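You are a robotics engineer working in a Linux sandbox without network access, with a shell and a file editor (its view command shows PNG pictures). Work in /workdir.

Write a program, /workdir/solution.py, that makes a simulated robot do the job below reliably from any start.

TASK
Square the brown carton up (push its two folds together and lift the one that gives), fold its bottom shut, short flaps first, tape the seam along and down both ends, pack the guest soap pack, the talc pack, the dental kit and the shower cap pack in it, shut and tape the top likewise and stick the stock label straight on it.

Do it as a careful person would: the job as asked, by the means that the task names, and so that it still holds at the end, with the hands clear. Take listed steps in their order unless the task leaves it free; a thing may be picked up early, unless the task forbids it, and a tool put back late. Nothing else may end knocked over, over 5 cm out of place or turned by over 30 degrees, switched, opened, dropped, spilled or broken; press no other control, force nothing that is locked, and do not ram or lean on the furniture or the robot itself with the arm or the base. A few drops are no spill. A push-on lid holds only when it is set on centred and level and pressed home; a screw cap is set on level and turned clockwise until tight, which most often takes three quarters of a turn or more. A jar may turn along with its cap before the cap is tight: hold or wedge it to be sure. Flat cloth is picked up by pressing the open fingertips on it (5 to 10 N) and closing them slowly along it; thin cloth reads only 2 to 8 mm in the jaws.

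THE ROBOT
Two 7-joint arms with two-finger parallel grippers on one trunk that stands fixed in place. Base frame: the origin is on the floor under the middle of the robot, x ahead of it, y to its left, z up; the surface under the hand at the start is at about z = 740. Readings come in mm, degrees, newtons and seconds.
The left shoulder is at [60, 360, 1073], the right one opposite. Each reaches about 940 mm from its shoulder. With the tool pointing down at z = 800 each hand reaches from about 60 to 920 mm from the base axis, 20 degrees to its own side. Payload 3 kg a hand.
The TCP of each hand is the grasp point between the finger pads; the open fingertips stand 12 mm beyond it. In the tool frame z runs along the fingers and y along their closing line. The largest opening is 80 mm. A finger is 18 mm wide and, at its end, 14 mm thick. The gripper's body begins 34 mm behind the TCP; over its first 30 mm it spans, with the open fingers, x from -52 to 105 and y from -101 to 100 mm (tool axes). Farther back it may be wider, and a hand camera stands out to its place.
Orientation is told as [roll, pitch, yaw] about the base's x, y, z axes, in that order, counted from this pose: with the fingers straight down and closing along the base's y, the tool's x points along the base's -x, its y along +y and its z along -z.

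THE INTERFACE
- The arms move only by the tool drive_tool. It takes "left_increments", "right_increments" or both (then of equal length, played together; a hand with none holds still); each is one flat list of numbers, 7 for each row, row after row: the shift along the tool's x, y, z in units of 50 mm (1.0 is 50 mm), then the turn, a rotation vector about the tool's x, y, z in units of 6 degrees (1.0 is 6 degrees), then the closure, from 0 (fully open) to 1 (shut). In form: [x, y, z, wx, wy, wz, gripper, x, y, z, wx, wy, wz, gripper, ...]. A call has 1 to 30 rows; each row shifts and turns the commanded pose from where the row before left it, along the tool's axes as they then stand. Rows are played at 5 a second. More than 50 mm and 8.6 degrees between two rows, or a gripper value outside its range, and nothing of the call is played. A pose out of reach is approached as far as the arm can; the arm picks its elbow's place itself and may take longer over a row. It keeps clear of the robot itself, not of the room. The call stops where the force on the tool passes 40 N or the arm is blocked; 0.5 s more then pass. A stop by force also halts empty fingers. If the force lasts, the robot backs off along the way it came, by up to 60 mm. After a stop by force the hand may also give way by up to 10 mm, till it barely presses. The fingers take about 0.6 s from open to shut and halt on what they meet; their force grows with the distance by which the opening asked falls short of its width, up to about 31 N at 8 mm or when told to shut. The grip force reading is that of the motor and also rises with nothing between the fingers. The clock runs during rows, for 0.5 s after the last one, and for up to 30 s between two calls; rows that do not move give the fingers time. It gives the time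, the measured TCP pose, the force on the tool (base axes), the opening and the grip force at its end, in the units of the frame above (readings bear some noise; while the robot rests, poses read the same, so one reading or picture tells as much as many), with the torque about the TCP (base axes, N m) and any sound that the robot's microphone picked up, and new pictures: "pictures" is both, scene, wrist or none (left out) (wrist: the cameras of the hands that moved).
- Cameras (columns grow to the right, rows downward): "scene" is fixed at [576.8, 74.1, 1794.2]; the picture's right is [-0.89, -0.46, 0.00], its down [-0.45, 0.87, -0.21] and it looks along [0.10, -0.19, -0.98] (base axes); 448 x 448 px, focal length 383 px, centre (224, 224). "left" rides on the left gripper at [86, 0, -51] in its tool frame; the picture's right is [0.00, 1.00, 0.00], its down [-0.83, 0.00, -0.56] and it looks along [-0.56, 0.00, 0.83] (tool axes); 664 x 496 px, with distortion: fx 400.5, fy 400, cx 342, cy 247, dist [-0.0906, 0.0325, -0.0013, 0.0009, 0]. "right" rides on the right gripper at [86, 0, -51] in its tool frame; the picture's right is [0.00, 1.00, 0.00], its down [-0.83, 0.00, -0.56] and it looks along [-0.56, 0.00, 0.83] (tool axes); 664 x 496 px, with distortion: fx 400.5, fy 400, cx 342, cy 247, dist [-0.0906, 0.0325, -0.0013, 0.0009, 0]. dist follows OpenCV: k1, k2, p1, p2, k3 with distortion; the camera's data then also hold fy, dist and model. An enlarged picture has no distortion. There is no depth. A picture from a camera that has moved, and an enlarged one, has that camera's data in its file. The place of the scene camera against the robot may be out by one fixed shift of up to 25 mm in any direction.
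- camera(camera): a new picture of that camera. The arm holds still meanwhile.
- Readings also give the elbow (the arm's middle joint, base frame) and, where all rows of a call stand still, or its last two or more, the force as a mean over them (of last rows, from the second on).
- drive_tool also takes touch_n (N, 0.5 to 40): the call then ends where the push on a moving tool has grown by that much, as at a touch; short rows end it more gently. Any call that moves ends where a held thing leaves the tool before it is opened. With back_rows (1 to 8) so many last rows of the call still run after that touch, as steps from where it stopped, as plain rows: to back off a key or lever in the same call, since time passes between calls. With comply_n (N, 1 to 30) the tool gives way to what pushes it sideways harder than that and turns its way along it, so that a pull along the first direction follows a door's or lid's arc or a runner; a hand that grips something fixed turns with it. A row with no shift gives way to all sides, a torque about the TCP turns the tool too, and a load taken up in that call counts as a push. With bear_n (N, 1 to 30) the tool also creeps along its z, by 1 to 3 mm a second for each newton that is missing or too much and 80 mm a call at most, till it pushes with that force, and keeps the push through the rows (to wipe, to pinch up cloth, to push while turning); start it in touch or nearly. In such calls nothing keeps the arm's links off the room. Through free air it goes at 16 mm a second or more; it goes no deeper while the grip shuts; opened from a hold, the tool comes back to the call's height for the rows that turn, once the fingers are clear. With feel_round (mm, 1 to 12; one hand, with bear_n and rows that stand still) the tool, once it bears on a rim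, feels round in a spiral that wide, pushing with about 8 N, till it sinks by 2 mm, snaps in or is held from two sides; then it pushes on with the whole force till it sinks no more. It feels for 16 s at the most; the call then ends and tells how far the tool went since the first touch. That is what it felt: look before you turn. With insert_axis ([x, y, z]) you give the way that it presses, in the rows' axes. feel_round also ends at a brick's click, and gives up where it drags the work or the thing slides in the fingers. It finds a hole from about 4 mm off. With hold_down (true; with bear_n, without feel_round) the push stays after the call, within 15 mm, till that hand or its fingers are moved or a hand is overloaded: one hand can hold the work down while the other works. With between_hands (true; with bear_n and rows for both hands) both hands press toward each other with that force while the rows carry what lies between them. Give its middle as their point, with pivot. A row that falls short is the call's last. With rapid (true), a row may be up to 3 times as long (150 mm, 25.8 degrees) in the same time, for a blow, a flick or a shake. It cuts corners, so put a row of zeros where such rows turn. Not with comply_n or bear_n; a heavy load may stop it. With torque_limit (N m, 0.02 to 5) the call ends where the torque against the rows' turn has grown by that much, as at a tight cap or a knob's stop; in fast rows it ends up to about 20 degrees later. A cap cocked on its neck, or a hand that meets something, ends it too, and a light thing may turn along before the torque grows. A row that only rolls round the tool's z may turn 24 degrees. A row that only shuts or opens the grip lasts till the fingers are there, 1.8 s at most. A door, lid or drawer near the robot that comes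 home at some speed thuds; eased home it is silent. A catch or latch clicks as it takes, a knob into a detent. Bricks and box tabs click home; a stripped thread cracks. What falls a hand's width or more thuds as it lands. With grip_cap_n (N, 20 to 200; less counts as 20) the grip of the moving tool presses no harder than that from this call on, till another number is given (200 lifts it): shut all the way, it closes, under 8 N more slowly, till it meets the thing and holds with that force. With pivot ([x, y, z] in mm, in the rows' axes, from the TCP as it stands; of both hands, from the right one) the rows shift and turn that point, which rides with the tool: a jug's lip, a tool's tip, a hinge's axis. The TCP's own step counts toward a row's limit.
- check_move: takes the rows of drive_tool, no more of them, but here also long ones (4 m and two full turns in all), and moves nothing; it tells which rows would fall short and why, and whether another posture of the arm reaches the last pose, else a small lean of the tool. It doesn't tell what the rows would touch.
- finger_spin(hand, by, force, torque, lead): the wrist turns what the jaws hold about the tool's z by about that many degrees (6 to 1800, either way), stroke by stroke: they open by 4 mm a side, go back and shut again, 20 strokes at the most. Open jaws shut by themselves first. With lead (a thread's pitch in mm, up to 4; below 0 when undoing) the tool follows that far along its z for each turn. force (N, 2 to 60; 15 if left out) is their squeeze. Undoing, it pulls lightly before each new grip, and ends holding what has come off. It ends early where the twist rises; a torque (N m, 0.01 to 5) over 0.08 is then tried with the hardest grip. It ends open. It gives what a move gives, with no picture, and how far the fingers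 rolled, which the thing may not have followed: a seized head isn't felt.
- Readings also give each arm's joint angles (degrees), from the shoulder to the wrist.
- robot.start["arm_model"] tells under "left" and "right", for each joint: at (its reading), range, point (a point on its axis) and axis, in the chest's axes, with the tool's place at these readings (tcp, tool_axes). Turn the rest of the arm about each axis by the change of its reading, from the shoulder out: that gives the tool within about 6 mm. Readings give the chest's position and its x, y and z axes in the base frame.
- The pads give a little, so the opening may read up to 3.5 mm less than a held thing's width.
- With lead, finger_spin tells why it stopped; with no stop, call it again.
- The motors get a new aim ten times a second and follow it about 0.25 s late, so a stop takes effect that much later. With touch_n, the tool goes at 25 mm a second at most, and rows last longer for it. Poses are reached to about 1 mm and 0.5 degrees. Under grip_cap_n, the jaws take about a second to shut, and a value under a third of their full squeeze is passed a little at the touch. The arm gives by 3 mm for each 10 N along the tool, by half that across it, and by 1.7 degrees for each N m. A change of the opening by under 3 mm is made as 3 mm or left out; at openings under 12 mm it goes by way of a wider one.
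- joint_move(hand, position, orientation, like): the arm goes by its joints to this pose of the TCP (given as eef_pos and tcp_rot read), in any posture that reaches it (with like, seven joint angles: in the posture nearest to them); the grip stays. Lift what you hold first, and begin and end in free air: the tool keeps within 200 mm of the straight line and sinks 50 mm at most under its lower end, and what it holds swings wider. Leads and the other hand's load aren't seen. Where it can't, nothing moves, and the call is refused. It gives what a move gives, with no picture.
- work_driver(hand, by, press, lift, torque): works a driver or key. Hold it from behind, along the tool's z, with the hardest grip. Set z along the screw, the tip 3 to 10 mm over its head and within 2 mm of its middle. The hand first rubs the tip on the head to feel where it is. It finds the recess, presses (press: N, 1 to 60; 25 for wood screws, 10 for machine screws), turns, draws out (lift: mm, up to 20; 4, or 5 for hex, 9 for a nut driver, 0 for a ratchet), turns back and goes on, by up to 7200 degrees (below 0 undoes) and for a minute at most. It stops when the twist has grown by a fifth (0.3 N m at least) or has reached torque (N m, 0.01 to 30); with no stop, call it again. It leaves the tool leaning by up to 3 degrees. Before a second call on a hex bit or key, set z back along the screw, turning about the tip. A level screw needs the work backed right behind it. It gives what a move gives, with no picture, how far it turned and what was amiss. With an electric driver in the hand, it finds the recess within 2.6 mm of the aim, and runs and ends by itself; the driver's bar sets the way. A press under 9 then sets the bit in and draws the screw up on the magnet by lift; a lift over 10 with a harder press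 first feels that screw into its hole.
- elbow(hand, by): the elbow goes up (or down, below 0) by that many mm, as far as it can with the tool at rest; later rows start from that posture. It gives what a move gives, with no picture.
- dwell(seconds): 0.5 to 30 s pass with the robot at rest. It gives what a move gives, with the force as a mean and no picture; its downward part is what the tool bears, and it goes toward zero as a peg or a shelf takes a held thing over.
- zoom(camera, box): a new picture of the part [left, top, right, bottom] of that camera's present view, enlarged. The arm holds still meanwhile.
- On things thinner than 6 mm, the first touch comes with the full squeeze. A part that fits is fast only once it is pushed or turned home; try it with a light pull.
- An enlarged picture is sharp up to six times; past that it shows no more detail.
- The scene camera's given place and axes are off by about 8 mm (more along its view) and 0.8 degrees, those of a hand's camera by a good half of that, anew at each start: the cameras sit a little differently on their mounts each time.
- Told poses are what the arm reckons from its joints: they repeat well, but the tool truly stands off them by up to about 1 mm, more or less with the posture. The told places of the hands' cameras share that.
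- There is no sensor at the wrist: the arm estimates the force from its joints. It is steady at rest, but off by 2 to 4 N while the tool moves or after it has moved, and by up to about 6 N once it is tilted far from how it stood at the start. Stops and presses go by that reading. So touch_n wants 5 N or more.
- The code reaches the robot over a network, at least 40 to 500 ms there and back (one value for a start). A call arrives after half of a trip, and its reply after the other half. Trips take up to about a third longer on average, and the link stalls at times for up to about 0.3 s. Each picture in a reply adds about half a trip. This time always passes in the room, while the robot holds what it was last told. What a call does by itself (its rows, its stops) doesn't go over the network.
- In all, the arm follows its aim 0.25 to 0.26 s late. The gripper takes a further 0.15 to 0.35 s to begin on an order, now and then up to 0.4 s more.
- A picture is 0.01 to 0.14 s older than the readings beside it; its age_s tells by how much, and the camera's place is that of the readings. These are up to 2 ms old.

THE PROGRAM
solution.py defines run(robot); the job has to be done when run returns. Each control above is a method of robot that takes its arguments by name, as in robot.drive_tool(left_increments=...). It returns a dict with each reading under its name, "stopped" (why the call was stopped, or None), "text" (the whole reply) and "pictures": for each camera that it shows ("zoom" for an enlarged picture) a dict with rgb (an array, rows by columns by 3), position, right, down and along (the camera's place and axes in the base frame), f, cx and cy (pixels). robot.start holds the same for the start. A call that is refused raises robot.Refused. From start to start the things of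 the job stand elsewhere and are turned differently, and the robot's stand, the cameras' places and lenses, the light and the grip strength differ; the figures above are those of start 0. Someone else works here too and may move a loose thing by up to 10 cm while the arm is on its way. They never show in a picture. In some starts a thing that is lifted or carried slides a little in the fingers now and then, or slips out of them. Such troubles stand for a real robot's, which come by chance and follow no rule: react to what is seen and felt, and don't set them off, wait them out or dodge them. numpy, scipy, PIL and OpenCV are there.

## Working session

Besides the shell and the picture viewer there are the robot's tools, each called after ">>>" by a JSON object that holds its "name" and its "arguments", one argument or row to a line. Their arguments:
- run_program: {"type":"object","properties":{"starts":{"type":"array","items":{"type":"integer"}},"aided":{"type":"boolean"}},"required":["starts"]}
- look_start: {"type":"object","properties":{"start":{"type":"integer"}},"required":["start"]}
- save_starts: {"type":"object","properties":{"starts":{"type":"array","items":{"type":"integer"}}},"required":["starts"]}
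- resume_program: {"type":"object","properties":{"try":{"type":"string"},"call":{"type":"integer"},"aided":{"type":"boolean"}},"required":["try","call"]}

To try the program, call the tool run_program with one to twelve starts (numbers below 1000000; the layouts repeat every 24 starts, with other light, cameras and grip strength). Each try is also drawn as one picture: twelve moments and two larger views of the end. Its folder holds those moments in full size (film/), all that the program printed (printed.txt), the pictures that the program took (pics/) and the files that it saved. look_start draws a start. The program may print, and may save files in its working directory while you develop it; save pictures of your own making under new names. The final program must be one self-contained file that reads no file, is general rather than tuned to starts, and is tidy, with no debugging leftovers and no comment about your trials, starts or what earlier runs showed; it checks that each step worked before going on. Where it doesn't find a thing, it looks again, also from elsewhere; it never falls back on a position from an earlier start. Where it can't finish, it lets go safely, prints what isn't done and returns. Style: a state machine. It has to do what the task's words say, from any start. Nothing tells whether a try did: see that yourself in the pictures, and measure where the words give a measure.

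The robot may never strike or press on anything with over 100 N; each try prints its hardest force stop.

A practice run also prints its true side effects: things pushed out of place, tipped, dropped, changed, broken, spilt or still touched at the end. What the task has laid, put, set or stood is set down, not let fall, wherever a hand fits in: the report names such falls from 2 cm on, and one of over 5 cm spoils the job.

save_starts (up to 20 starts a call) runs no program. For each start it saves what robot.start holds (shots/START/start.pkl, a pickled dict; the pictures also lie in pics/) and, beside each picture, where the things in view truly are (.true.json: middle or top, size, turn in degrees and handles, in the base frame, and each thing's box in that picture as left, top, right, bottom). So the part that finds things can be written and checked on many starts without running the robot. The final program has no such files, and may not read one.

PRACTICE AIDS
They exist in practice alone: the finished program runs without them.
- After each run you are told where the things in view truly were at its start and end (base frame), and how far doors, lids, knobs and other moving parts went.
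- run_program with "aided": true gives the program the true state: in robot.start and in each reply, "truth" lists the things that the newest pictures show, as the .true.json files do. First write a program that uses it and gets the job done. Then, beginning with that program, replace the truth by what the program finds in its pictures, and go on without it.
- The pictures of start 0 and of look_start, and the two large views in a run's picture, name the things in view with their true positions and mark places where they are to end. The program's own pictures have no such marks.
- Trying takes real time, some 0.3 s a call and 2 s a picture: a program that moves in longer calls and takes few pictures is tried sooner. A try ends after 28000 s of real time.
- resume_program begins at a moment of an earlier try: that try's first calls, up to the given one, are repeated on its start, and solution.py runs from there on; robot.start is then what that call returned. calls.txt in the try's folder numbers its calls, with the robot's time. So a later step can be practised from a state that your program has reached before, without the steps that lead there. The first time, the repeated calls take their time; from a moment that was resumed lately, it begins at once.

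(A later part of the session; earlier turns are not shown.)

```bash
cd /workdir; sed -n 300,635p src/f_job.py
```

```text
        arms, table = self.arms, self.table
        steps = self.approach_pack(name, lambda: table.sliding(name, self.carton_box()))
        if steps:
            frame, size = table.packs[name]
            press, shift = frame @ steps[0], steps[1]
            arms.go({"left": raised(press, 15)}, step=25, jaws=4)
            depth = arms.press("left", lambda depth: raised(press, -depth), -EZ, 7, 3, -4, 8)
            arms.go({"left": shifted(raised(press, -depth), shift)}, step=8, rest=1)
            arms.travel({"left": shifted(raised(press, 60), shift)}, step=20)
            table.packs[name] = shifted(frame, shift), size
        return bool(steps)

    def move_a_pack(self, names):
        """Moves one of these packs toward a better place. Tells whether any could be moved."""
        self.moves += 1
        return self.moves < 18 and (any(map(self.park, names)) or any(map(self.slide, names)))

    def clear_space(self):
        """Moves the packs that lie in the way of the work, or where they will be hard to take."""
        table = self.table
        names = [name for name in PACKS if not table.well_placed(name)]
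        names.sort(key=lambda name: table.packs[name][0][0, 3])
        return "clear_space" if names and self.move_a_pack(names) else "drag"

    def pack(self):
        arms, table = self.arms, self.table
        name = next(iter(table.packs))
        self.make_way()

        def plan():
            grasps = table.grasps(name, table.packs[name][0], self.carton_box(), [PACKING_PITCH])
            return grasps[0][1:] if grasps else None

        steps = self.approach_pack(name, plan)
        if steps is None:
            if not self.move_a_pack([name]):
                raise Trouble(f"the {name} cannot be grasped")
            return "pack"
        self.take_pack(name, *steps)
        across, roll, floor = PACKING[name]
        _, width, height = table.packs[name][1]
        goal = self.carton @ pose([8, across, floor + height - 2], turn(EX, roll) @ pitched(PACKING_PITCH))
        self.cross_over("left", shifted(goal, (0, -across / 2, TABLE + 215 - goal[2, 3])))
        arms.go({"left": raised(goal, 50)}, step=25)
        self.set_down("left", goal, width)
        arms.travel({"left": shifted(goal, (0, -across / 2, TABLE + 235 - goal[2, 3]))})
        return "check_pack"

    def check_pack(self):
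        packs = self.table.packs
        name = next(iter(packs))
        views = self.find_carton()
        if self.shows(views, PACKS[name][0], (-68, 68), (-100, 100), PACKING[name][2] + 20) > 0.025:
            del packs[name]
            self.tick(f"pack the {name}")
        return "pack" if packs else "fold_short"

    # ------------------------------------------------------------ squaring the carton

    def drag(self):
        """Slides the flat carton to where both hands have room at its folds; small circles let it turn easily."""
        arms, goal = self.arms, self.table.squaring_place
        self.find_carton()
        length, angle = gap(self.carton, goal)
        if length < 12 and angle < 4:
            return "square"

        def hand(frame, height, x=0, y=0):
            return frame @ pose([x, y - 60, height], inward("right", 0, -EY))

        arms.travel({"left": shifted(arms.aim["left"], 120 * EY), "right": hand(self.carton, 120)})
        arms.go({"right": hand(self.carton, 40)})
        depth = arms.press("right", lambda depth: hand(self.carton, -depth), -EZ, 14, 3.3, -28, -12)
        count = 4 + math.ceil(max(length / 8, angle / 0.8))
        radii = [3 * min(3, k, count - k) for k in range(count + 1)]
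        arms.go({"right": [hand(blend(self.carton, goal, k / count), -depth, radius * cos(60 * k), radius * sin(60 * k))
                           for k, radius in enumerate(radii)]}, rest=2)
        self.carton = goal
        arms.travel({"right": hand(goal, 120)})
        return "drag"

    def square(self):
        """Pushes the folds together and lifts the right one, so that the walls part and stay a little apart."""
        arms = self.arms
        first_bite = 9

        def hand_at(hand, angle, slack=0, height=0):
            bite = np.interp(angle, (8, 25, 65), (first_bite, 3, 1)) - slack
            if hand == "left":
                return backstop(np.interp(angle, (15, 45), (0, 27)), bite, height)
            place = [0, bite - 110 - 150 * cos(angle) - 4 * sin(angle), 1.5 + 150 * sin(angle) + height]
            return tip_pose(place, inward(hand, np.interp(angle, (25, 60), (-8, 0)), -EY), [-9, 0, 12.5])

        def lift(*angles):
            arms.go(self.both(hand_at, *((angle,) for angle in angles)), step=12, rest=2)

        arms.travel(self.both(hand_at, (0, 20, 120)), jaws=44)
        arms.go(self.both(hand_at, (0, 20, 28)), step=25, rest=1)
        arms.go(self.both(hand_at, (0, 20)), step=6, rest=2)
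        if max(arms.force(hand)[2] for hand in HANDS) > 12:
            raise Trouble("the fingers met something beside the folds")
        arms.go(self.both(hand_at, (0,)), step=4, rest=3)
        while self.between_hands() < self.squeeze - 2:
            if first_bite >= 20:
                raise Trouble("the folds are not between the hands")
            first_bite += min(4, (self.squeeze - self.between_hands()) / 2.6)
            arms.go(self.both(hand_at, (0,)), step=3, rest=3)
        lift(*range(1, 9), *range(10, 26, 3), 29, 33)
        if self.between_hands() > 12:
            lift(*range(30, -1, -3))
            self.squeeze = 34
            raise Trouble("the folds do not give")
        lift(*range(37, 70, 4))
        arms.go({"right": [self.carton @ hand_at("right", angle, 2) for angle in range(62, 12, -6)]}, step=15, rest=2)
        arms.travel({"right": [self.carton @ hand_at("right", 14, 25, height) for height in (0, 90)]})
        self.wall_angle = 12
        return "set_walls"

    def set_walls(self):
        """Takes the right fold between the fingers and bends the walls past upright, so that they stay upright."""
        arms, first = self.arms, max(12, self.wall_angle - 8)

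        def hook(angle, slack=0, height=0):
            reach = 111.5 + 150 * cos(angle) + np.interp(angle, (12, 25, 85, 135), (-5, -2, 2, 14)) + slack
            place = [0, -reach, 150 * sin(angle) - 4 + height]
            return self.carton @ tip_pose(place, inward("right", 9, -EX), [0, -40, 11])

        def bend(angles, height):
            arms.go({"right": [hook(angle, 0, height(angle)) for angle in angles]}, step=12, rest=2)

        arms.travel({"right": hook(first, 25, 90)}, jaws=80)
        idle = arms.force("right")
        arms.go({"right": [hook(first, 25), hook(first)]}, step=10, rest=2)
        bend([angle for angle in (14, 17, *range(20, 86, 5)) if angle > first], lambda angle: lack(55, angle) / 10)
        depth = arms.press("right", lambda depth: hook(85, 0, -depth), -EZ, 13, 3, -3, 10, idle)
        arms.travel({"left": [self.carton @ backstop(27, -20, 0), self.carton @ backstop(27, -130, 250)]}, step=30)
        bend((*range(89, 125, 4), 125, 128, 131, 134), lambda angle: np.interp(angle, (107, 127), (0, 2)) - depth)
        self.robot.dwell(seconds=9)
        bend(range(130, 85, -5), lambda angle: 7 - depth)
        arms.travel({"right": hook(90, 30, 100)}, step=15)
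        return "size_up"

    def size_up(self):
        """Looks how far the walls of the lying carton are raised, and goes on from there."""
        self.shape = "tube"
        self.find_carton()
        if self.wall_angle == 90:
            return "stand_up"
        if self.wall_angle == 0:
            self.shape = "flat"
            return "drag"
        self.arms.travel({"left": self.carton @ backstop(27, -40, 200)}, jaws=44)
        self.arms.go({"left": [self.carton @ backstop(27, bite, 0) for bite in (-30, 1)]}, step=10)
        return "set_walls"

    def carry_carton(self, hand_at, squeeze, way, stand, spin):
        """Squeezes the carton between both hands, carries it along a way and stands it down."""
        arms = self.arms
        arms.go(self.both(hand_at, (*squeeze, -15)), step=25, rest=2)
        idle = self.between_hands()
        arms.go(self.both(hand_at, (*squeeze, 4)), step=4, rest=2)
        if self.between_hands() - idle < 4:
            raise Trouble("the carton is not between the hands")
        self.lifted = True
        arms.go(self.both(hand_at, *((*station, 4) for station in way)), step=15, spin=spin)
        arms.go(self.both(hand_at, (*stand, 4)), step=4, rest=2)
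        self.lifted = False
        arms.go(self.both(hand_at, (*stand, -25)), step=8)

    def stand_up(self):
        """Takes the squared carton between both hands and stands it up with its bottom on top."""
        def hand_at(hand, angle, height, overlap):
            grip = pose([-10, SIDE[hand] * (125.5 - overlap), 33.5], turn(EY, -18) @ inward(hand, 90, EZ))
            return pose(height * EZ, turn(EY, angle)) @ grip

        self.arms.settle("right", 0)
        self.arms.travel(self.both(hand_at, (0, 200, -45)), jaws=48)
        self.carry_carton(hand_at, (0, 78.5), [(0, 165), (90, 170), (90, 135)], (90, 126.5), spin=6)
        self.arms.travel(self.both(hand_at, (60, 300, -70)))
        return "check_standing"

    def check_standing(self):
        self.shape, lying_at = "open", self.carton
        with contextlib.suppress(Trouble):
            if self.flap_edges(self.find_carton(), -16, 20) > 0.05:
                self.table.flat_way = []
                self.tick("square the carton")
                return "fold_short"
        self.carton = lying_at
        return "size_up"

    # ------------------------------------------------------------ flaps

    def fold_short(self):
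        """Bends both short flaps in, so far past level that they do not spring up again."""
        arms, first = self.arms, 0 if self.bottom_up else -40

        def hand_at(hand, angle, offset=12, away=0):
            radius = np.interp(angle, (-40, 0, 60, 90, 135), (68, 58, 48, 42, 36))
            rotation = inward(hand, np.interp(angle, (135, 165), (25, 12)), -EX)
            place = flap_point(hand, 110, self.rim - 6, angle, radius, offset)
            return tip_pose(place + away * np.array([0, 0.3 * SIDE[hand], 1]), rotation, [0, -47 * SIDE[hand], 8])

        arms.travel(self.both(hand_at, (first, 30, 80)), jaws=80)
        arms.go(self.both(hand_at, (first, 30)), step=25)
        arms.go(self.both(hand_at, *((angle,) for angle in np.linspace(first, 151, 19))), step=10, rest=3)
        self.robot.dwell(seconds=30)
        arms.go(self.both(hand_at, *((angle,) for angle in np.linspace(151, 40, 9))), step=15)
        arms.travel(self.both(hand_at, (40, 12, 100)))
        return "check_short_flaps"

    def check_short_flaps(self):
        views = self.find_carton()
        covered = min(self.shows([view], "card", (-50, 50), (57 * SIDE[hand], 100 * SIDE[hand]), self.rim - 3)
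                      for hand, view in zip(HANDS, views))
        return "turn_carton" if covered > 0.6 and self.flap_edges(views, 79, 104) > 0.2 else "fold_short"

    def carton_goal(self):
        """Where the carton is to stand next, and whether with its length across; it does so only to be packed."""
        across = not self.bottom_up and bool(self.table.packs)
        return self.table.packing_place if across else self.table.work_place, across

    def turn_carton(self):
        """Pinches the near flap and gives the carton a quarter turn on the table, onto the work place."""
        arms = self.arms
        goal, across = self.carton_goal()
        start, turned = self.carton @ QUARTER_TURN if self.across == across else self.carton, goal @ QUARTER_TURN
        splay = 0 if across or self.bottom_up else 30
        half, hinge = self.side_hinges(across)
        flap = np.array([-sin(splay), 0, cos(splay)])
        pinch, over = pose(np.array([-half, 0, hinge]) + 62 * flap, axes(-flap, EY)), pose([0, 0, -60])
        self.make_way()
        arms.travel({"left": raised(start @ pinch @ over, 20)}, jaws=56)
        arms.go({"left": [start @ pinch @ over, start @ pinch]}, step=20)
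        arms.jaws(0, "left")
        if not 0.8 < arms.opening("left") < 8:
            raise Trouble("the flap is not in the fingers")
        try:
            arms.go({"left": [blend(start, turned, k / 12) @ pinch for k in range(1, 13)]}, step=15, rest=2)
        finally:
            reached = arms.aim["left"] @ inverse(pinch)
            reached = on_table(*reached[:2, 3], yaw_of(reached))
            self.across = across == (gap(reached, turned)[1] < 45)
            self.carton = reached @ inverse(QUARTER_TURN) if self.across == across else reached
        arms.jaws(56, "left")
        arms.travel({"left": turned @ pinch @ over})
        return "check_place"

    def check_place(self):
        self.find_carton()
        goal, across = self.carton_goal()
        length, angle = gap(self.carton, goal)
        if self.across != across or length > 25 or angle > 8:
            return "turn_carton"
        return "splay" if across else "fold_long"

    def fold_long(self):
        """Folds both long flaps down, then holds them shut with the left hand."""
        arms, first = self.arms, 0 if self.bottom_up else -40

        def hand_at(hand, angle, offset=14, away=0):
            place = flap_point(hand, 75, self.rim - 2, angle, np.interp(angle, (-40, 0, 80), (68, 62, 45)), offset)
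            return tip_pose(place + away * np.array([0, SIDE[hand], 1]), inward(hand, 40, SIDE[hand] * EY), [0, 0, 4])

        def hold(height):
            return self.carton @ tip_pose([-85, 0, self.rim + height], axes([sin(20), 0, -cos(20)], -EX), [0, 0, 9])

        arms.travel(self.both(hand_at, (first, 45, 60)), jaws=64)
        arms.go(self.both(hand_at, (first, 45)), step=25)
        arms.go(self.both(hand_at, (first,), (first / 2,), (0,), (15,)), step=10, rest=1)
        arms.go(self.both(hand_at, *((angle,) for angle in range(17, 46, 2))), rest=1)
        arms.go(self.both(hand_at, *((angle,) for angle in range(52, 89, 6))), step=12, rest=3)
        arms.go(self.both(hand_at, *((angle,) for angle in (70, 50, 30, 10))), step=15)
        arms.travel(self.both(hand_at, (10, 60, 70)))
        self.make_way()
        arms.travel({"left": hold(100)}, jaws=80)
        for height, jaws in ((47, 76), (41, 66), (34, 57), (27, 49), (19, 43), (10, 38), (0, 38)):
            arms.go({"left": hold(height)}, step=8, jaws=jaws, rest=1)
        if arms.at("left")[2, 3] > hold(10)[2, 3]:
            raise Trouble("the long flaps do not shut")
        return "take_gun"

    def flip(self):
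        """Takes the carton between both hands and turns it over onto its taped bottom."""
        def hand_at(hand, roll, height, overlap):
            if hand == "left":
                return tip_pose([0, 78.5 - overlap, height], turn(EZ, -10) @ inward(hand, 67, EZ), [9, -13, 12])
            tilt = np.interp(roll, (0, 180), (10, -25))
            return tip_pose([0, overlap - 78.5 - 9 * abs(sin(tilt)), height],
                            turn(EY, roll) @ inward(hand, 90 - tilt, -EZ), [0, 0, 12])

        self.arms.settle("right", 0)
        self.arms.travel(self.both(hand_at, (90, 270, -70), (0, 220, -60)), jaws=60)
        way = [(roll, 190) for roll in range(0, 181, 30)] + [(180, 70)]
        self.carry_carton(hand_at, (0, 119), way, (180, 61.5), spin=5)
        self.arms.travel(self.both(hand_at, (180, 250, -70)))
        return "check_flip"

    def check_flip(self):
        self.shape, self.bottom_up = "open", False
        self.bottom_up = self.shows(self.find_carton(), "orange", (-100, 100), (-14, 14), 179) > 0.6
        return "flip" if self.bottom_up else "splay"

    def splay(self):
        """Bends the top flaps on the left and right outward, to make way for the hand that packs."""
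        arms = self.arms

        def hand_at(hand, angle, radius, offset):
            place = flap_point(hand, *self.side_hinges(self.across), -angle, radius, -offset)
            return tip_pose(place, inward(hand, 18, SIDE[hand] * EY), [0, 0, 5])

        arms.travel(self.both(hand_at, (0, 150, 0)), jaws=56)
        arms.go(self.both(hand_at, (0, 100, 22), (0, 62, 22)), step=20)
        arms.go(self.both(hand_at, *((angle, 60, 11) for angle in np.linspace(8, 75, 10))), step=12, rest=2)
        arms.travel(self.both(hand_at, *((angle, 62, 16) for angle in (60, 45, 30, 15)), (15, 150, 16)), step=20)
        return "check_splay"

    def check_splay(self):
        views = self.find_carton()
        if self.flap_edges(views, -60, -20) < 0.045:
            return "splay"
        return "pack" if self.across else "turn_carton"

    # ------------------------------------------------------------ tape

    def look_at_gun(self):
        """Brings the right hand over the gun and looks at it from there, till it lies where it was taken to be."""
        arms, table = self.arms, self.table
        for _ in range(4):
            hover = lookout(table.gun[0, 3] - 50, table.gun[1, 3], TABLE + 250, 0, 0)
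            self.cross_over("right", hover, jaws=80)
            hover = arms.aim["right"]
            seen, table.gun_upturned = self.search(
                "tape gun", lambda views: find_gun(views, table.front, table.gun), arms.look("right"), "right")
            moved, table.gun = gap(seen, table.gun)[0], seen
            if moved < 60 and arms.aim["right"] is hover:
```

```bash
cd /workdir; cat src/a_geometry.py src/d_arms.py; cat dev/harness.py dev/mk.py
```

```text
"""Squares a flat carton, tapes its bottom, packs it, tapes its top and labels it, with two arms."""
import collections
import contextlib
import itertools
import math

import cv2
import numpy as np
from scipy.optimize import least_squares
from scipy.spatial.transform import Rotation

EX, EY, EZ = np.eye(3)
DOWN = np.diag([-1.0, 1.0, -1.0])
HANDS = ("left", "right")
SIDE = {"left": 1, "right": -1}
SHOULDER = {"left": np.array([60.0, 360.0, 1073.0]), "right": np.array([60.0, -360.0, 1073.0])}
TABLE = 740.0


class Trouble(Exception):
    """A step did not work."""


# ---------------------------------------------------------------- geometry

def sin(degrees):
    return np.sin(np.radians(degrees))


def cos(degrees):
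    return np.cos(np.radians(degrees))


def wrap(degrees, period=360):
    return (degrees + period / 2) % period - period / 2


def lack(have, need):
    return max(0.0, need - have)


def listed(thing):
    return thing if isinstance(thing, list) else [thing]


def unit(v):
    return np.asarray(v, float) / np.linalg.norm(v)


def turn(axis, degrees):
    return Rotation.from_rotvec(unit(axis) * math.radians(degrees)).as_matrix()


def axes(z, x):
    """Tool axes with the fingers along z and the camera's side as near to x as may be."""
    z = unit(z)
    x = unit(np.asarray(x, float) - z * np.dot(z, x))
    return np.column_stack([x, np.cross(z, x), z])


def pose(place, rotation=np.eye(3)):
    T = np.eye(4)
    T[:3, :3], T[:3, 3] = rotation, place
    return T


def tip_pose(place, rotation, tip):
    """The pose that brings the point tip of the tool to place."""
    return pose(np.asarray(place, float) - rotation @ tip, rotation)


def inward(hand, lean, camera):
    """Tool axes that lean from the hand's own side toward the middle."""
    return axes([0, -SIDE[hand] * sin(lean), -cos(lean)], camera)


def on_table(x, y, yaw):
    return pose([x, y, TABLE], turn(EZ, yaw))


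def yaw_of(T):
    return math.degrees(math.atan2(T[1, 0], T[0, 0]))


def inverse(T):
    return pose(-T[:3, :3].T @ T[:3, 3], T[:3, :3].T)


def apply(T, points):
    return np.asarray(points, float) @ T[:3, :3].T + T[:3, 3]


def shifted(T, by):
    return pose(T[:3, 3] + by, T[:3, :3])


def raised(T, by):
    return shifted(T, by * EZ)


def gap(A, B):
    """Distance and angle between two poses."""
    return (np.linalg.norm(A[:3, 3] - B[:3, 3]),
            math.degrees(Rotation.from_matrix(A[:3, :3].T @ B[:3, :3]).magnitude()))


def blend(A, B, share):
    twist = Rotation.from_matrix(A[:3, :3].T @ B[:3, :3]).as_rotvec()
    return pose(A[:3, 3] + share * (B[:3, 3] - A[:3, 3]), A[:3, :3] @ Rotation.from_rotvec(twist * share).as_matrix())


def grid(*ranges):
    return np.array(list(itertools.product(*ranges)), float)


# ---------------------------------------------------------------- arms

HARDEST_GRIP = {"left": 30, "right": 200}


def wrist(T, hand):
    """Where the wrist is, seen from the shoulder."""
    return T[:3, 3] - 207 * T[:3, 2] - SHOULDER[hand]


def forearm_end(T, hand):
    """Where the forearm ends, beside the wrist, seen from the shoulder."""
    arm = wrist(T, hand)
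    return arm - 88 * unit(arm - T[:3, 2] * (arm @ T[:3, 2]))


def stretch(T, hand):
    """How far the arm is stretched beyond what is easy for it; at 15 mm it is straight."""
    return np.linalg.norm(forearm_end(T, hand)) - 703


def within_reach(T, hand):
    """This pose, drawn toward the shoulder if it would stretch the arm."""
    return shifted(T, -unit(wrist(T, hand) * (1, 1, 0)) * lack(3, stretch(T, hand)))


def lean_and_twist(T, hand):
    """The tool's lean from straight down (a rotation vector) and its twist, unwrapped to suit the last joint."""
    lean = np.cross(-EZ, T[:3, 2])
    lean *= math.acos(np.clip(-T[2, 2], -1, 1)) / max(np.linalg.norm(lean), 1e-9)
    twist = yaw_of(Rotation.from_rotvec(-lean).as_matrix() @ T[:3, :3] @ DOWN)
    outward = unit(wrist(T, hand) * (1, 1, 0))
    middle = math.degrees(math.atan2(outward[1], outward[0]) - lean @ outward) - 45 * SIDE[hand]
    return lean, middle + wrap(twist - middle)


def glide(A, B, hand):
    """The way from pose A to pose B, as a function of the share gone."""
    if gap(A, B)[1] < 30:
        return lambda share: blend(A, B, share)
    (lean_a, twist_a), (lean_b, twist_b) = lean_and_twist(A, hand), lean_and_twist(B, hand)
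    return lambda share: pose(A[:3, 3] + share * (B[:3, 3] - A[:3, 3]),
                              Rotation.from_rotvec(lean_a + share * (lean_b - lean_a)).as_matrix()
                              @ turn(EZ, twist_a + share * (twist_b - twist_a)) @ DOWN)


class Arms:
    """Moves the two hands through poses of the base frame, and takes their pictures."""

    def __init__(self, robot):
        self.robot, self.now = robot, robot.start
        self.aim = {hand: self.at(hand) for hand in HANDS}
        self.width = {hand: 80.0 for hand in HANDS}
        self.mount = {hand: np.eye(4) for hand in HANDS}
        self.table_tone = {hand: 0.0 for hand in HANDS}
        self.heard = ""

    def at(self, hand):
        rotation = Rotation.from_euler("xyz", self.now[hand + "_tcp_rot"], degrees=True).as_matrix()
        return pose(self.now[hand + "_eef_pos"], rotation @ DOWN)

    def opening(self, hand):
        return self.now[hand + "_opening"]

    def force(self, hand):
        return np.array(self.now.get(hand + "_mean force", self.now[hand + "_contact_force"]), float)

    def paths(self, goals, step, spin):
        """Cuts the ways through the goals into rows, as many for one hand as for the other."""
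        goals = {hand: listed(goal) for hand, goal in goals.items()}
        paths = {hand: [self.aim[hand]] for hand in goals}
        for k in range(max(map(len, goals.values()))):
            ways = {hand: glide(paths[hand][-1], goal[min(k, len(goal) - 1)], hand) for hand, goal in goals.items()}
            parts = np.array([gap(way(i / 6), way((i + 1) / 6)) for way in ways.values() for i in range(6)])
            count = max(1, math.ceil(6 * (parts / (step, spin)).max() - 1e-6))
            for hand, way in ways.items():
                paths[hand] += [way((i + 1) / count) for i in range(count)]
        return paths

    def rows(self, hand, path):
        rows = []
        for before, after in zip(path, path[1:]):
            step = inverse(before) @ after
            twist = Rotation.from_matrix(step[:3, :3]).as_rotvec(degrees=True)
            rows += [*step[:3, 3] / 50, *twist / 6, 1 - self.width[hand] / 80]
        return [float(number) for number in rows]

    def go(self, goals, step=40.0, spin=8.0, jaws=None, rest=0, exact=True, **options):
        """Moves each hand to its goal, a pose or a list of poses. Tells whether a touch ended the move."""
        paths = self.paths(goals, step, spin)
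        for hand, path in paths.items():
            path[1:] = [T if exact else within_reach(T, hand) for T in path[1:] + [path[-1]] * rest]
            self.width[hand] = self.width[hand] if jaws is None else jaws
        for first in range(0, len(path) - 1, 30):
            parts = {hand: path[first:first + 31] for hand, path in paths.items()}
            rows = {hand + "_increments": self.rows(hand, part) for hand, part in parts.items()}
            self.now = self.robot.drive_tool(**rows, **options)
            self.heard += str(self.now.get("heard", ""))
            stopped, short = self.now["stopped"], "hand out of reach" in self.now["text"]
            for hand, part in parts.items():
                self.aim[hand] = self.at(hand) if stopped or short else part[-1]
            if short and max(gap(self.at(hand), part[-1])[0] for hand, part in parts.items()) > 12:
                raise Trouble("a hand cannot reach its place")
            if stopped and "as was asked" in stopped:
                return True
            if stopped:
                raise Trouble(stopped)
        return False

    def travel(self, goals, **options):
        """A move that ends in free air, where the hands truly stand at their aims."""
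        goals = {hand: [within_reach(T, hand) for T in listed(goal)] for hand, goal in goals.items()}
        self.go(goals, rest=1, exact=False, **options)
        for hand in goals:
            self.aim[hand] = self.at(hand)

    def press(self, hand, way, toward, force, stiffness, start, end, idle=None):
        """Follows way(depth) from free air at start till the hand pushes with this force, and tells the depth."""
        self.go({hand: way(start)}, step=5, rest=2)
        idle, depth = self.force(hand) if idle is None else idle, start
        while (push := (idle - self.force(hand)) @ toward) < force - 1:
            if depth >= end:
                raise Trouble("there is nothing to press on")
            depth = min(end, depth + np.clip((force - push) / stiffness, 1, 5))
            self.go({hand: way(depth)}, step=3, rest=2)
        return depth

    def jaws(self, width, hand):
        self.go({hand: self.aim[hand]}, jaws=width, rest=2, grip_cap_n=HARDEST_GRIP[hand])

    def settle(self, hand, out):
        """With the tool where it is, takes an arm that has drifted into an easy posture, its elbow so far outward."""
        T, joints = self.aim[hand], self.now[hand + "_joint angles"]
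        line = unit(wrist(T, hand) * (1, 1, 0))
        outward = SIDE[hand] * np.cross(EZ, line) @ (self.now[hand + "_elbow"] - SHOULDER[hand])
        if abs(outward - out) < 60 and max(abs(joints[2]), abs(joints[4])) < 95 and joints[5] > 15:
            return
        bearing = -SIDE[hand] * math.degrees(math.atan2(line[1], line[0]))
        last_joint = bearing + SIDE[hand] * lean_and_twist(T, hand)[1]
        like = [bearing - 0.4 * out, 15 + 0.2 * out, 0.45 * out, joints[3], 0, 60, last_joint]
        angles = Rotation.from_matrix(T[:3, :3] @ DOWN).as_euler("xyz", degrees=True).tolist()
        with contextlib.suppress(self.robot.Refused):
            self.now = self.robot.joint_move(hand=hand, position=T[:3, 3].tolist(), orientation=angles, like=like)
            self.aim[hand] = self.at(hand)

    def picture(self, hand):
        return self.robot.camera(camera=hand)["pictures"][hand]

    def view(self, hand, picture):
        return View(picture, self.mount[hand], self.table_tone[hand], self.opening(hand))

    def look(self, *hands):
        return [self.view(hand, self.picture(hand)) for hand in hands]

# ======== dev harness
import pickle, base64, time, traceback
np.set_printoptions(precision=1, suppress=True, linewidth=220)
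import builtins
def print(*a,**k):
    with open('log.txt','a') as f: builtins.print(*a,**k,file=f)
    if LOUD or (a and str(a[0]).startswith(('TROUBLE','END','Traceback','Not done','STOP','RETRY','Trouble','The label','The gun'))): builtins.print(*[str(x)[:400] for x in a],**k)
LOG=[]
class Counting:
    def __init__(self, robot, n):
        self._r=robot; self.n=n; self.start=robot.start; self.Refused=robot.Refused; self.truth={}; self.note(robot.start)
    def note(self,r):
        for t in r.get('truth',[]) or []: self.truth[t['name']]=t
        if r.get('truth'): self.last=r['truth']
    def __getattr__(self,k):
        f=getattr(self._r,k)
        def g(**kw):
            self.n+=1; r=f(**kw); self.note(r); LOG.append((self.n,CUR[0],k,kw,{a:b for a,b in r.items() if a not in ('pictures','truth')})); return r
        return g
V=set(); CUR=['']
_go=Arms.go
def _vgo(self,goals,*a,**o):
    try: return _go(self,goals,*a,**o)
    finally:
        extra=[l for l in self.now['text'].split('\n') if not l.startswith(('time_s','left_','right_','chest','left joints','right joints','stops so far','hardest press','heard'))]
        if (CUR[0] and CUR[0] in V) or 'all' in V or (extra and 'touch_n' not in o):
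            s=f'\n    #{self.robot.n}'
            for h in goals: s+=f" {h[0].upper()} p={self.at(h)[:3,3].round()} e={self.at(h)[:3,3]-self.aim[h][:3,3]} F={self.force(h)} o={self.opening(h)}"
            print(s,self.heard[:60],' / '.join(extra)[:260],end='')
SPLIT=set(); EVERY=[1]
def _sgo(self,goals,*a,**o):
    n=max(len(g) if isinstance(g,list) else 1 for g in goals.values())
    if not CUR[0] or CUR[0] not in SPLIT or n<3: return _vgo(self,goals,*a,**o)
    for k in range(0,n,EVERY[0]):
        part={h:(g[k:k+EVERY[0]] or g[-1:]) if isinstance(g,list) else g for h,g in goals.items()}
        r=_vgo(self,part,*a,**{**o,'rest':2,'pictures':'scene'}); print('        ',flaps(self.robot))
        if r: return r
    return False
Arms.go=_sgo
_fit=fit
FITS=[]
def fit(views,model,guesses,*a,**o):
    r=_fit(views,model,guesses,*a,**o); FITS.append(r)
    if 'fit' in V and CUR[0]!='survey' and r[0] is not None: print(f'    fit {model[0][0][0]} {r[0][:2,3]} {yaw_of(r[0]):.1f} s={r[1]:.2f} moved {gap(r[0],guesses[0])[0]:.1f}')
    return r
def true_carton(robot):
    T={t['name']:t for t in getattr(robot,'last',[])}; c=T.get('brown carton')
    if not c: return None
    W=[T[k]['now'] for k in ('brown carton back wall',) if k in T] or [180-T[k]['now'] for k in ('brown carton left wall','brown carton right wall') if k in T] or [90]
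    if c.get('tilt',0)<45: return on_table(*c['centre'][:2],c['yaw']+90)
    sg=1 if c['centre'][2]>830 else -1
    a=c['yaw']+sg*90+sg*(W[0]-90)*-1
    return on_table(c['centre'][0]+77*cos(a),c['centre'][1]+77*sin(a),c['yaw'])
def flaps(robot):
    T={t['name'].replace('brown carton ',''):t for t in getattr(robot,'last',[])}; s=''
    N={''.join(w[0] for w in n.split()):t['now'] for n,t in T.items() if 'now' in t}
    s='W=%g '%(N.get('lw') or N.get('rw') or 180-N.get('bw',180))
    for e in 'bt': s+=e.upper()+'['+' '.join('%.0f'%N[k+e+'f'] if k+e+'f' in N else '.' for k in 'lrfb')+'] '
    C=true_carton(robot)
    if C is not None:
        s+=f"t{T['brown carton'].get('tilt')}"
        for n in PACKS:
            if n in T and np.linalg.norm(np.array(T[n]['centre'][:2])-C[:2,3])<110:
                s+=f" {n[:3]}={apply(inverse(C),T[n]['centre']).round().astype(int).tolist()}t{T[n].get('tilt')}"
    return s
CS=[0]
_fic=Job.fit_carton
def _vfic(self,views):
    k=len(FITS); r=_fic(self,views); CS[0]=r[-1]
    print('  fits',' '.join('%.2f'%f[1] for f in FITS[k:]),end='')
    return r
Job.fit_carton=_vfic
for _n in ('flap_edges','shows','between_hands','tape_wall'):
    def _w(self,*a,_f=getattr(Job,_n),_n=_n):
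        r=_f(self,*a); print(f' {_n}={r:.3f}',end=''); return r
    setattr(Job,_n,_w)
_fp=find_pack
def find_pack(views,front,name,*known):
    r=_fp(views,front,name,*known)
    if CUR[0]!='survey' and r[0] is not None: print(f'  pack {name[:4]} {r[0][:2,3].round()} {yaw_of(r[0]):.0f} {r[1]} s={r[2]:.2f}',end='')
    return r
_fg=find_gun
def find_gun(views,front,*known):
    r=_fg(views,front,*known)
    if CUR[0]!='survey' and r[0] is not None: print(f'  gun {r[0][:2,3].round()} {yaw_of(r[0]):.0f}{"U"*r[1]} s={r[2]:.2f}',end='')
    return r
_cs=colour_share
def colour_share(views,points,*colours):
    r=_cs(views,points,*colours)
    if CUR[0]=='take_label' and 'white' in colours: print(f' bed={r:.2f}',end='')
    return r
_fc=Job.find_carton
def _vfc(self,*a,**o):
    try: return _fc(self,*a,**o)
    finally:
        C=true_carton(self.robot); e='' if C is None else f'e={self.carton[:2,3]-C[:2,3]} {wrap(yaw_of(self.carton)-yaw_of(C),90):.1f}'
        print(f'  C {self.carton[:2,3].round()} {yaw_of(self.carton):.0f} s={CS[0]:.2f} a={self.wall_angle} {e} {flaps(self.robot)}')
Job.find_carton=_vfc
def cmp(job):
    T=job.robot.truth; tb=job.table; s=f'    front {tb.front} left {tb.left_end} Q {tb.squaring_place[:2,3]} W {tb.work_place[:2,3]} {yaw_of(tb.work_place):.0f};'
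    for n,f,dy,per in [('brown carton',job.carton,90,180),('blue tape gun',tb.gun,0,360),('stock label',tb.feeder,90,180)]+[(n,p[0],0,180) for n,p in tb.packs.items()]:
        if n in T: s+=f" {n[:6]} {f[:2,3]-T[n]['centre'][:2]} {wrap(yaw_of(f)-T[n]['yaw']-dy,per):.1f}"
    print(s)
def state_of(job):
    d={k:v for k,v in job.__dict__.items() if k not in ('robot','arms','table')}
    return dict(job=d,table=job.table.__dict__ if job.table else None,arms={k:v for k,v in job.arms.__dict__.items() if k not in ('robot','now')},n=job.robot.n)
class Stop(BaseException): pass
STATES=[k for k in 'survey clear_space drag square set_walls stand_up fold_short turn_carton fold_long take_gun tape fetch_gun rake_gun turn_gun_over flip splay pack smooth_label take_label lay_label check_tape recover give_up size_up check_standing check_short_flaps check_place check_flip check_splay check_pack check_gun check_label'.split() if hasattr(Job,k)]
def wrap_state(name):
    f=getattr(Job,name)
    def g(self):
        if COUNT[0]<=0 or name==STOP: print('STOP at',name,self.robot.n); pickle.dump((name,state_of(self)),open(f'state_{self.robot.n}.pkl','wb')); raise Stop
        COUNT[0]-=1; CUR[0]=name
        pickle.dump((name,state_of(self)),open(f'state_{self.robot.n}.pkl','wb'))
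        print(f"[{name} {self.robot.n}]",end='')
        r=f(self)
        if name=='survey': cmp(self)
        return r
    setattr(Job,name,g)
for k in STATES: wrap_state(k)
def run(robot):
    if SAVED:
        name,st=pickle.loads(base64.b64decode(SAVED)); job=Job(Counting(robot,st['n'])); job.__dict__.update(st['job']); job.arms.__dict__.update(st['arms'])
        if st['table']: job.table=Table(0,0); job.table.__dict__.update(st['table'])
        name={'label':'take_label'}.get(name,name)
        if job.gun_place is None: job.gun_place=job.table.gun
        if job.table.packing_place is None: job.table.packing_place=on_table(*job.table.work_place[:2,3],0)
        for h in HANDS:
            if gap(job.arms.at(h),job.arms.aim[h])[0]>20: print('AIM RESET',h); job.arms.aim[h]=job.arms.at(h)
    else: name='survey'; job=Job(Counting(robot,0))
    try: job.run(name)
    except Stop: pass
    except Trouble as e: print('TROUBLE',e,[f'{f.name}:{f.lineno}' for f in traceback.extract_tb(e.__traceback__)][2:])
    except Exception: print(traceback.format_exc()[-900:])
    pickle.dump(({a:b for a,b in robot.start.items() if a not in ('pictures','truth')},LOG),open('log.pkl','wb'))
    print('END',job.robot.n,job.arms.now['time_s'])
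    if FINAL: job.robot.camera(camera='scene'); print(flaps(job.robot))

_fr=find_roll
def find_roll(views,spots):
    r=_fr(views,spots); print(' roll',r,end=''); return r

_fs=find_slip
def find_slip(view,gun):
    r=_fs(view,gun); print(f' slip {Rotation.from_matrix(r[0][:3,:3]).as_rotvec(degrees=True)[1]:.1f} roller {apply(r[0],ROLLER)-ROLLER} s={r[1]:.2f}',end=''); return r
def true_gun(job):
    g=job.robot.truth.get('blue tape gun'); G=job.arms.at('right')@inverse(job.grip)
    if g: print(f" true c{apply(inverse(G),g['centre']).round()} h{apply(inverse(G),g['handles'][0]).round()}",end='')
_mg=Job.measure_grip
def _vmg(self):
    try: _mg(self)
    finally: true_gun(self)
Job.measure_grip=_vmg
# usage: mk.py [from=RUN:CALL] [stop=state] [n=count] [v=a,b] [final=1] | mk.py final
import sys,glob,base64
src=''.join(open(f).read() for f in sorted(glob.glob('/workdir/src/*.py')))
if sys.argv[1:]!=['final']:
    o=dict(a.split('=') for a in sys.argv[1:]); saved=''
    if 'from' in o:
        r,c=o['from'].split(':'); saved=base64.b64encode(open(sorted(glob.glob(f'/workdir/runs/{r}*/state_{c}.pkl'))[0],'rb').read()).decode()
    src+=open('/workdir/dev/harness.py').read()+f"\nLOUD={int(o.get('loud',0))}\nSAVED={saved!r}\nSTOP={o.get('stop')!r}\nCOUNT=[{o.get('n',999)}]\nV.update({o.get('v','').split(',')!r})\nFINAL={int(o.get('final',1))}\nSPLIT.update({o.get('split','').split(',')!r})\nEVERY[0]={o.get('every',1)}\n"
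    if 'extra' in o: src+=open('/workdir/dev/'+o['extra']).read()
compile(src,'s','exec'); open('/workdir/solution.py','w').write(src)
```

```bash
cd /workdir; cat src/e_plan.py; cat dev/rd.py; ls runs | tail -5
```

```text
# ---------------------------------------------------------------- planning

ROLLER = np.array([141.0, -50.0, 29.0])
LEG = 47
PACKING_PITCH = 22
HAND_SHAPE = np.vstack([grid((-24, 0, 24), np.linspace(-101, 101, 15), (-36, -90)), grid((-50, 98), (-15, 15), [-45]),
                        grid([112], (-15, 15), [-66]), grid((-44, 44), (-40, 40, 105), (-125, -170))])
GUN_SHAPE = np.vstack([grid(np.linspace(-20, 153, 5), (-62, 64), (0, 58)),
                       grid(np.linspace(-152, -45, 5), (-28, -7), (14, 44))])


def gun_grasp(lean=0.0, twist=0.0):
    """The hand on the gun's handle, in the gun's frame."""
    return pose([-37, -17.5, 31], turn(EY, -lean) @ turn(EZ, twist) @ DOWN)


def gun_pose(x, z, pitch, y=0.0, roll=90.0):
    """The gun with its roller at x along the seam and z above the table, pitched nose down; unrolled, it lies flat."""
    return tip_pose([x, y, z], turn(EX, roll) @ turn(EZ, -pitch), ROLLER)


def cramping(carton, rim, pitch, margin=0):
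    """How much too near the right wrist and the gun's handle come to the shoulder, at the carton's near end."""
    gun = carton @ gun_pose(-135, rim - LEG, pitch)
    return (lack(np.linalg.norm(wrist(gun @ gun_grasp(), "right")), 295 + margin)
            + 4 * lack(distance(SHOULDER["right"][None], gun @ pose([-152, -17.5, 29])), 170 + margin))


def rearing(angle, y, lean, twist, lift=0.0):
    """The hand at the end of the handle, when the gun is raised on its nose by this angle; in the lying gun's frame."""
    place = [150 - 288 * cos(angle) + 29 * sin(angle), y, 288 * sin(angle) + 28 * cos(angle) + lift]
    return pose(place, turn(EY, -lean * angle / 60) @ turn(EZ, twist) @ DOWN)


def pitched(pitch):
    return axes([sin(pitch), 0, -cos(pitch)], EX)


def awkwardness(T):
    """A cost for poses that take the left arm near the end of its reach or of its last joint, or fold its wrist."""
    arm = wrist(T, "left")
    reach, backward = np.linalg.norm(arm), -unit(arm[:2]) @ T[:2, 2]
    last_joint = lean_and_twist(T, "left")[1] - math.degrees(math.atan2(arm[1], arm[0]))
    return (3 * lack(last_joint, -175) + 3 * lack(90, last_joint) + lack(-40, stretch(T, "left")) + lack(reach, 430)
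            + 0.5 * max(backward, 0) * lack(reach, 680))


def right_arm_reaches(T):
    arm = wrist(T, "right")
    last_joint = lean_and_twist(T, "right")[1] - math.degrees(math.atan2(arm[1], arm[0]))
    return stretch(T, "right") < 6 and np.linalg.norm(arm) > 300 and -105 < last_joint < 195


def cheapest(options):
    """Of options that begin with their cost, the rest of the cheapest; or nothing."""
    return min(options, key=lambda option: option[0])[1:] if options else None


def footprint(frame, xs, ys):
    return apply(frame, grid(np.linspace(*xs, 10), np.linspace(*ys, 8), [0]))


def pack_box(frame, size):
    return frame, (-size[0] / 2, size[0] / 2), (-size[1] / 2, size[1] / 2), (-50, size[2])


def pack_footprint(frame, size):
    return footprint(*pack_box(frame, size)[:3])


def room(points, frame, *spans):
    """How far the points keep outside a box in this frame; below zero where they enter it."""
    local = apply(inverse(frame), points)[:, :len(spans)]
    low, high = np.array(spans, float).T
    beyond = np.maximum(low - local, local - high)
    return (np.linalg.norm(beyond.clip(0), axis=1) + beyond.max(axis=1).clip(max=0)).min()


def distance(points, frame):
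    return np.linalg.norm(points[:, :2] - frame[:2, 3], axis=1).min()


def squaring_room(points, place):
    return min(room(points, place, (-130, 130), (-262, 150)), room(points, place, (-45, 75), (0, 262)),
               distance(points, place) - 145)


def working_room(points, place):
    return min(room(points, place, (-35, 35), (-205, 205)), distance(points, place) - 150)


def open_carton_box(place):
    return on_table(*place[:2, 3], 0), (-120, 120), (-152, 152), (-50, 172)


class Table:
    """What lies where on the table, and the places chosen for the work."""

    def __init__(self, front, left_end):
        self.front, self.left_end = front, left_end
        self.gun = self.feeder = self.squaring_place = self.work_place = self.packing_place = None
        self.gun_upturned = False
        self.packs = {}
        self.flat_way = []

    @property
    def board(self):
        """A box behind the face of the board that leans at the back of the table."""
        return pose([self.front + 425, 0, TABLE], turn(EY, 26)), (0, 500), (-450, 100), (-100, 400)

    def tall_things(self):
        return np.vstack([footprint(self.feeder, (-57, 84), (-60, 60)), footprint(self.gun, (-153, -20), (-28, -7)),
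                          footprint(self.gun, (-20, 153), (-62, 64))])

    def choose_places(self, flat):
        """Chooses where to square the carton, where and how turned to tape it, and where to pack it."""
        tall = self.tall_things()
        packs = [pack_footprint(*pack) for pack in self.packs.values()]
        label_way = footprint(self.feeder, (-230, -57), (-40, 110))
        spots = grid(self.front + np.arange(110, 231, 10), np.arange(-320, 20, 10))

        def way(place):
            return [blend(flat, place, share) for share in np.linspace(0.2, 1, 5)]

        def squaring_cost(place):
            crowding = (lack(room(tall, place, (-127, 127), (-262, 190)), 15)
                        + lack(room(tall, place, (-50, 50), (-340, 0)), 15)
                        + lack(room(tall, place, (-105, 105), (-315, 262)), 10) + lack(distance(tall, place), 155)
                        + lack(min(room(tall, frame, (-127, 127), (-260, 110)) for frame in way(place)), 8))
            return (10 * crowding + 25 * sum(squaring_room(pack, place) < 5 for pack in packs)
                    + 0.5 * lack(place[0, 3], self.front + 135) + 0.5 * lack(place[0, 3], 520)
                    + 3 * lack(self.front + 190, place[0, 3])
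                    + 3 * lack(800, distance(SHOULDER["left"][None], place))
                    + 0.1 * np.linalg.norm(place[:2, 3] - (600, -170)))

        def work_cost(place):
            crowding = (lack(distance(tall, place), 180) + lack(room(tall, place, (-110, 110), (-230, 230)), 10)
                        + lack(room(label_way, place, (-114, 114), (-79, 79)), 15))
            straining = (cramping(place, 179, 38, 11) + lack(790, distance(SHOULDER["left"][None], place))
                         + lack(-10, stretch(place @ gun_pose(140, 200, 90) @ gun_grasp(), "right")))
            return (10 * crowding + 3 * straining + 15 * sum(working_room(pack, place) < 5 for pack in packs)
                    + lack(place[0, 3], self.front + 130) + 0.5 * lack(self.front + 190, place[0, 3])
                    + lack(100, gap(place, self.squaring_place)[0])
                    + 1.5 * abs(yaw_of(place)) + 0.3 * lack(place[1, 3], -150))

        self.squaring_place = min((on_table(*spot, 0) for spot in spots), key=squaring_cost)
        self.flat_way = [flat] + way(self.squaring_place)
        self.work_place = min((on_table(*spot, yaw) for spot in spots for yaw in range(-20, 16, 5)), key=work_cost)
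        x, y = self.work_place[:2, 3]
        too_far = lack(770, distance(SHOULDER["left"][None], self.work_place))
        self.packing_place = on_table(max(x - 1.6 * too_far, min(x, self.front + 100)), y, 0)

    def spare_room(self, points):
        """How far a pack with this footprint keeps out of the way of the work that is still to do."""
        rooms = [room(points, frame, (-127, 127), (-260, 110)) for frame in self.flat_way]
        rooms += [squaring_room(points, self.squaring_place)] if self.flat_way else []
        return min([working_room(points, place) for place in (self.work_place, self.packing_place)] + rooms)

    def obstacles(self, name):
        """Boxes round the feeder's body and all packs but the named one."""
        packs = [pack_box(*pack) for other, pack in self.packs.items() if other != name]
        return packs + [(self.feeder, (-30, 84), (-60, 60), (-50, 76))]

    def hand_room(self, T, opening, name, *boxes):
        """How far a hand at this pose keeps from these boxes, the feeder and all packs but the named one."""
        fingers = grid((-9, 9), np.outer((-1, 1), (opening / 2, opening / 2 + 15)).ravel(), (12, -10))
        points = apply(T, np.vstack([HAND_SHAPE, fingers]))
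        boxes = [*boxes, (self.feeder, (-57, 0), (-38, 38), (-50, 76)), *self.obstacles(name)]
        return min(points[:, 2].min() - TABLE, *(room(points, *box) for box in boxes))

    def grasps(self, name, frame, carton, pitches=(0, PACKING_PITCH, -PACKING_PITCH)):
        """Clear grasps of a pack in this frame, the easiest first: cost, the left hand's pose in the frame, opening."""
        size = self.packs[name][1]
        options = []
        for pitch, flip in itertools.product(pitches, (0, 180)):
            grasp = pose((size[2] - 2) * EZ, turn(EZ, flip) @ pitched(pitch))
            clear, opening = max((min(10, self.hand_room(frame @ grasp, opening, name, carton)), opening)
                                 for opening in (min(80, size[1] + 24), size[1] + 12))
            if clear > 3 and stretch(frame @ grasp, "left") < 10:
                options.append((8 * lack(clear, 8) + awkwardness(frame @ grasp), grasp, opening))
        return sorted(options, key=lambda option: option[0])

    def packing_cost(self, name, frame):
        """How hard it will be to take a pack from this frame once the carton stands open."""
        grasps = self.grasps(name, frame, open_carton_box(self.packing_place), [PACKING_PITCH])
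        return grasps[0][0] if grasps else 1000

    def well_placed(self, name):
        frame, size = self.packs[name]
        return self.spare_room(pack_footprint(frame, size)) > 5 and self.packing_cost(name, frame) < 50

    def table_room(self, points):
        return min(points[:, 0].min() - self.front, self.left_end - points[:, 1].max())

    def parking(self, name, carton):
        """A grasp of a pack, its opening, and a free place for the pack from which it is easy to take again."""
        frame, size = self.packs[name]
        grasps = self.grasps(name, frame, carton)
        if not grasps:
            return None
        others = np.vstack([footprint(*box[:3]) for box in self.obstacles(name)])
        places = []
        for x, y, yaw in grid(range(35, 400, 20), np.arange(0, self.left_end - 30, 20), range(0, 180, 30)):
            place = on_table(self.front + x, y, yaw)
            points = pack_footprint(place, size)
            inside, apart = self.table_room(points), room(others, *pack_box(place, size)[:3])
            if inside > 10 and apart > 10 and self.spare_room(points) > 12:
                strain = min(awkwardness(place @ pose(30 * EZ, turn(EZ, flip) @ pitched(PACKING_PITCH)))
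                             for flip in (0, 180))
                places.append((strain + lack(apart, 45) + lack(inside, 25) + 0.05 * gap(place, frame)[0], place))
        places.sort(key=lambda option: option[0])
        places = (place for _, place in places if self.packing_cost(name, place) < 25)
        options = []
        for (rank, place), flip, (cost, grasp, opening) in itertools.product(
                enumerate(itertools.islice(places, 25)), (0, 180), grasps):
            place = place @ pose([0, 0, 0], turn(EZ, flip))
            if self.hand_room(place @ grasp, size[1] + 12, name, carton) > 6:
                strain = awkwardness(place @ grasp) + 0.03 * gap(place, frame)[1]
                options.append((cost + rank + strain, grasp, opening, place))
        return cheapest(options)

    def sliding(self, name, carton):
        """For a pack that is hemmed in: the left hand's pose in its frame, and the shift that draws it free."""
        frame, size = self.packs[name]
        points = pack_footprint(frame, size)
        options = []
        for length, heading in grid(range(20, 141, 20), range(0, 360, 30)):
            shift = length * turn(EZ, heading) @ EX
            grasps = self.grasps(name, shifted(frame, shift), carton)
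            if not grasps or self.table_room(points + shift) < 5:
                continue
            swept = np.vstack([points + share * shift for share in (0.25, 0.5, 0.75, 1)])
            crowding = sum(lack(room(swept, *box[:3]), 3) for box in [carton, *self.obstacles(name)])
            for share, yaw, pitch in grid((0, -0.3, 0.3), range(0, 360, 45), (0, -PACKING_PITCH)):
                tip = [9 * (pitch < 0), 0, 12.5]
                press = tip_pose([share * size[0], 0, size[2]], turn(EZ, yaw) @ pitched(pitch), tip)
                clear = min(self.hand_room(shifted(frame @ press, part * shift), 4, name, carton) for part in (0, 1))
                if clear > 4 and stretch(frame @ press, "left") < 10:
                    cost = grasps[0][0] + 20 * crowding + 0.5 * length + 60 * abs(share) + 3 * lack(clear, 12)
                    options.append((cost + awkwardness(frame @ press), press, shift))
        return cheapest(options)

    def right_hand_room(self, T, opening, carton):
        """How far the right hand at this pose, and its forearm, keep from all but the gun; below zero out of reach."""
        forearm = SHOULDER["right"] + np.outer((1, 0.8, 0.6), forearm_end(T, "right")) + np.outer((0, 40, 80), EZ)
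        clear = min(self.hand_room(T, opening, None, carton, self.board), room(forearm, *carton) - 95)
        return clear if right_arm_reaches(T) else -1.0

    def gun_room(self, frames, carton):
        points = np.vstack([apply(frame, GUN_SHAPE) for frame in frames])
        return min(room(points, *box) for box in [carton, self.board, *self.obstacles(None)])

    def fetching(self, place, carton):
        """A clear grip on the gun, and the frame as near to place as may be in which this grip can lay it down."""
        options = []
        for lean, twist, short in grid((0, 4, 8, 13, -13), (0, 180), (0, -45, 45)):
            grip, goal = gun_grasp(lean, twist), place @ pose([0, 0, 0], turn(EZ, short))
            if self.right_hand_room(self.gun @ grip, 56, carton) > 3 and right_arm_reaches(goal @ grip):
                strain = max(lack(-10, stretch(frame @ grip, "right")) for frame in (self.gun, goal))
                options.append((abs(lean) + twist + 10 * abs(short) + strain, grip, goal))
        return cheapest(options)

    def turning_over(self, place, carton):
        """For a gun that lies upside down: the ways of the hand that raise it, swing it over and lay it down there."""
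        options = []
        for lean, twist, short in grid((6, 33, 60), (0, 180), (0, -45, 45, -90, 90)):
            goal = place @ pose([0, 0, 0], turn(EZ, short))
            up = [self.gun @ rearing(angle, 17.5, lean, twist) for angle in range(0, 61, 5)]
            down = [goal @ rearing(angle, -17.5, 66 - lean, twist + 180) for angle in range(60, -1, -5)]
            over = [raised(up[-1], 45), raised(down[0], 45), down[0]]
            if min(self.right_hand_room(T, 56, carton) for T in up[::4] + over + down[::4]) > 3:
                options.append((abs(short) + abs(lean - 33) + gap(*over[:2])[1], up, over, down))
        return cheapest(options)

    def raking(self, point, carton):
        """A clear pose of the right hand with its fingertips at this point."""
        options = []
        for forward, leftward, twist in grid((0, 12, 24, 36), (0, 15, 30), range(0, 360, 45)):
            T = tip_pose(point, turn(EY, -forward) @ turn(EX, leftward) @ turn(EZ, twist) @ DOWN, [0, 0, 12.5])
            if (clear := self.right_hand_room(T, 0, carton)) > 0:
                options.append((10 * lack(clear, 15) + forward + leftward, T))
        return cheapest(options)
# usage: rd.py RUN a b [hands] : readings of calls a..b
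import pickle,sys,glob,numpy as np
np.set_printoptions(precision=1,suppress=True,linewidth=200)
run=sorted(glob.glob(f'/workdir/runs/{sys.argv[1]}'))[-1]
st,log=pickle.load(open(run+'/log.pkl','rb'))
a,b=int(sys.argv[2]),int(sys.argv[3]); hands=sys.argv[4] if len(sys.argv)>4 else 'lr'
for n,s,k,kw,r in log:
    if a<=n<=b and "time_s" in r:
        t=f"{n} {s[:6]} {k[:5]} t={r['time_s']:.0f}"
        for h in ('left','right'):
            if h[0] in hands:
                F=np.array(r.get(h+'_mean force',r[h+'_contact_force']),float)
                t+=f" {h[0].upper()}{np.round(r[h+'_eef_pos'],1)} F{F} o{r[h+'_opening']:.1f}"
                if 'j' in hands: t+=f" j{np.round(r[h+'_joint angles']).astype(int)} e{np.round(r[h+'_elbow']).astype(int)}"
                if 't' in hands: t+=f" T{np.round(r[h+'_torque'],2).tolist()}"
        extra=[l for l in r['text'].split('\n') if not l.startswith(('time_s','left_','right_','chest','left joints','right joints','stops so far','hardest press','heard'))]
        print(t,r.get('heard',''),' / '.join(extra)[:110] if k!='camera' else '')
087_start10
088_start10
089_start10
090_start10
091_start10
```

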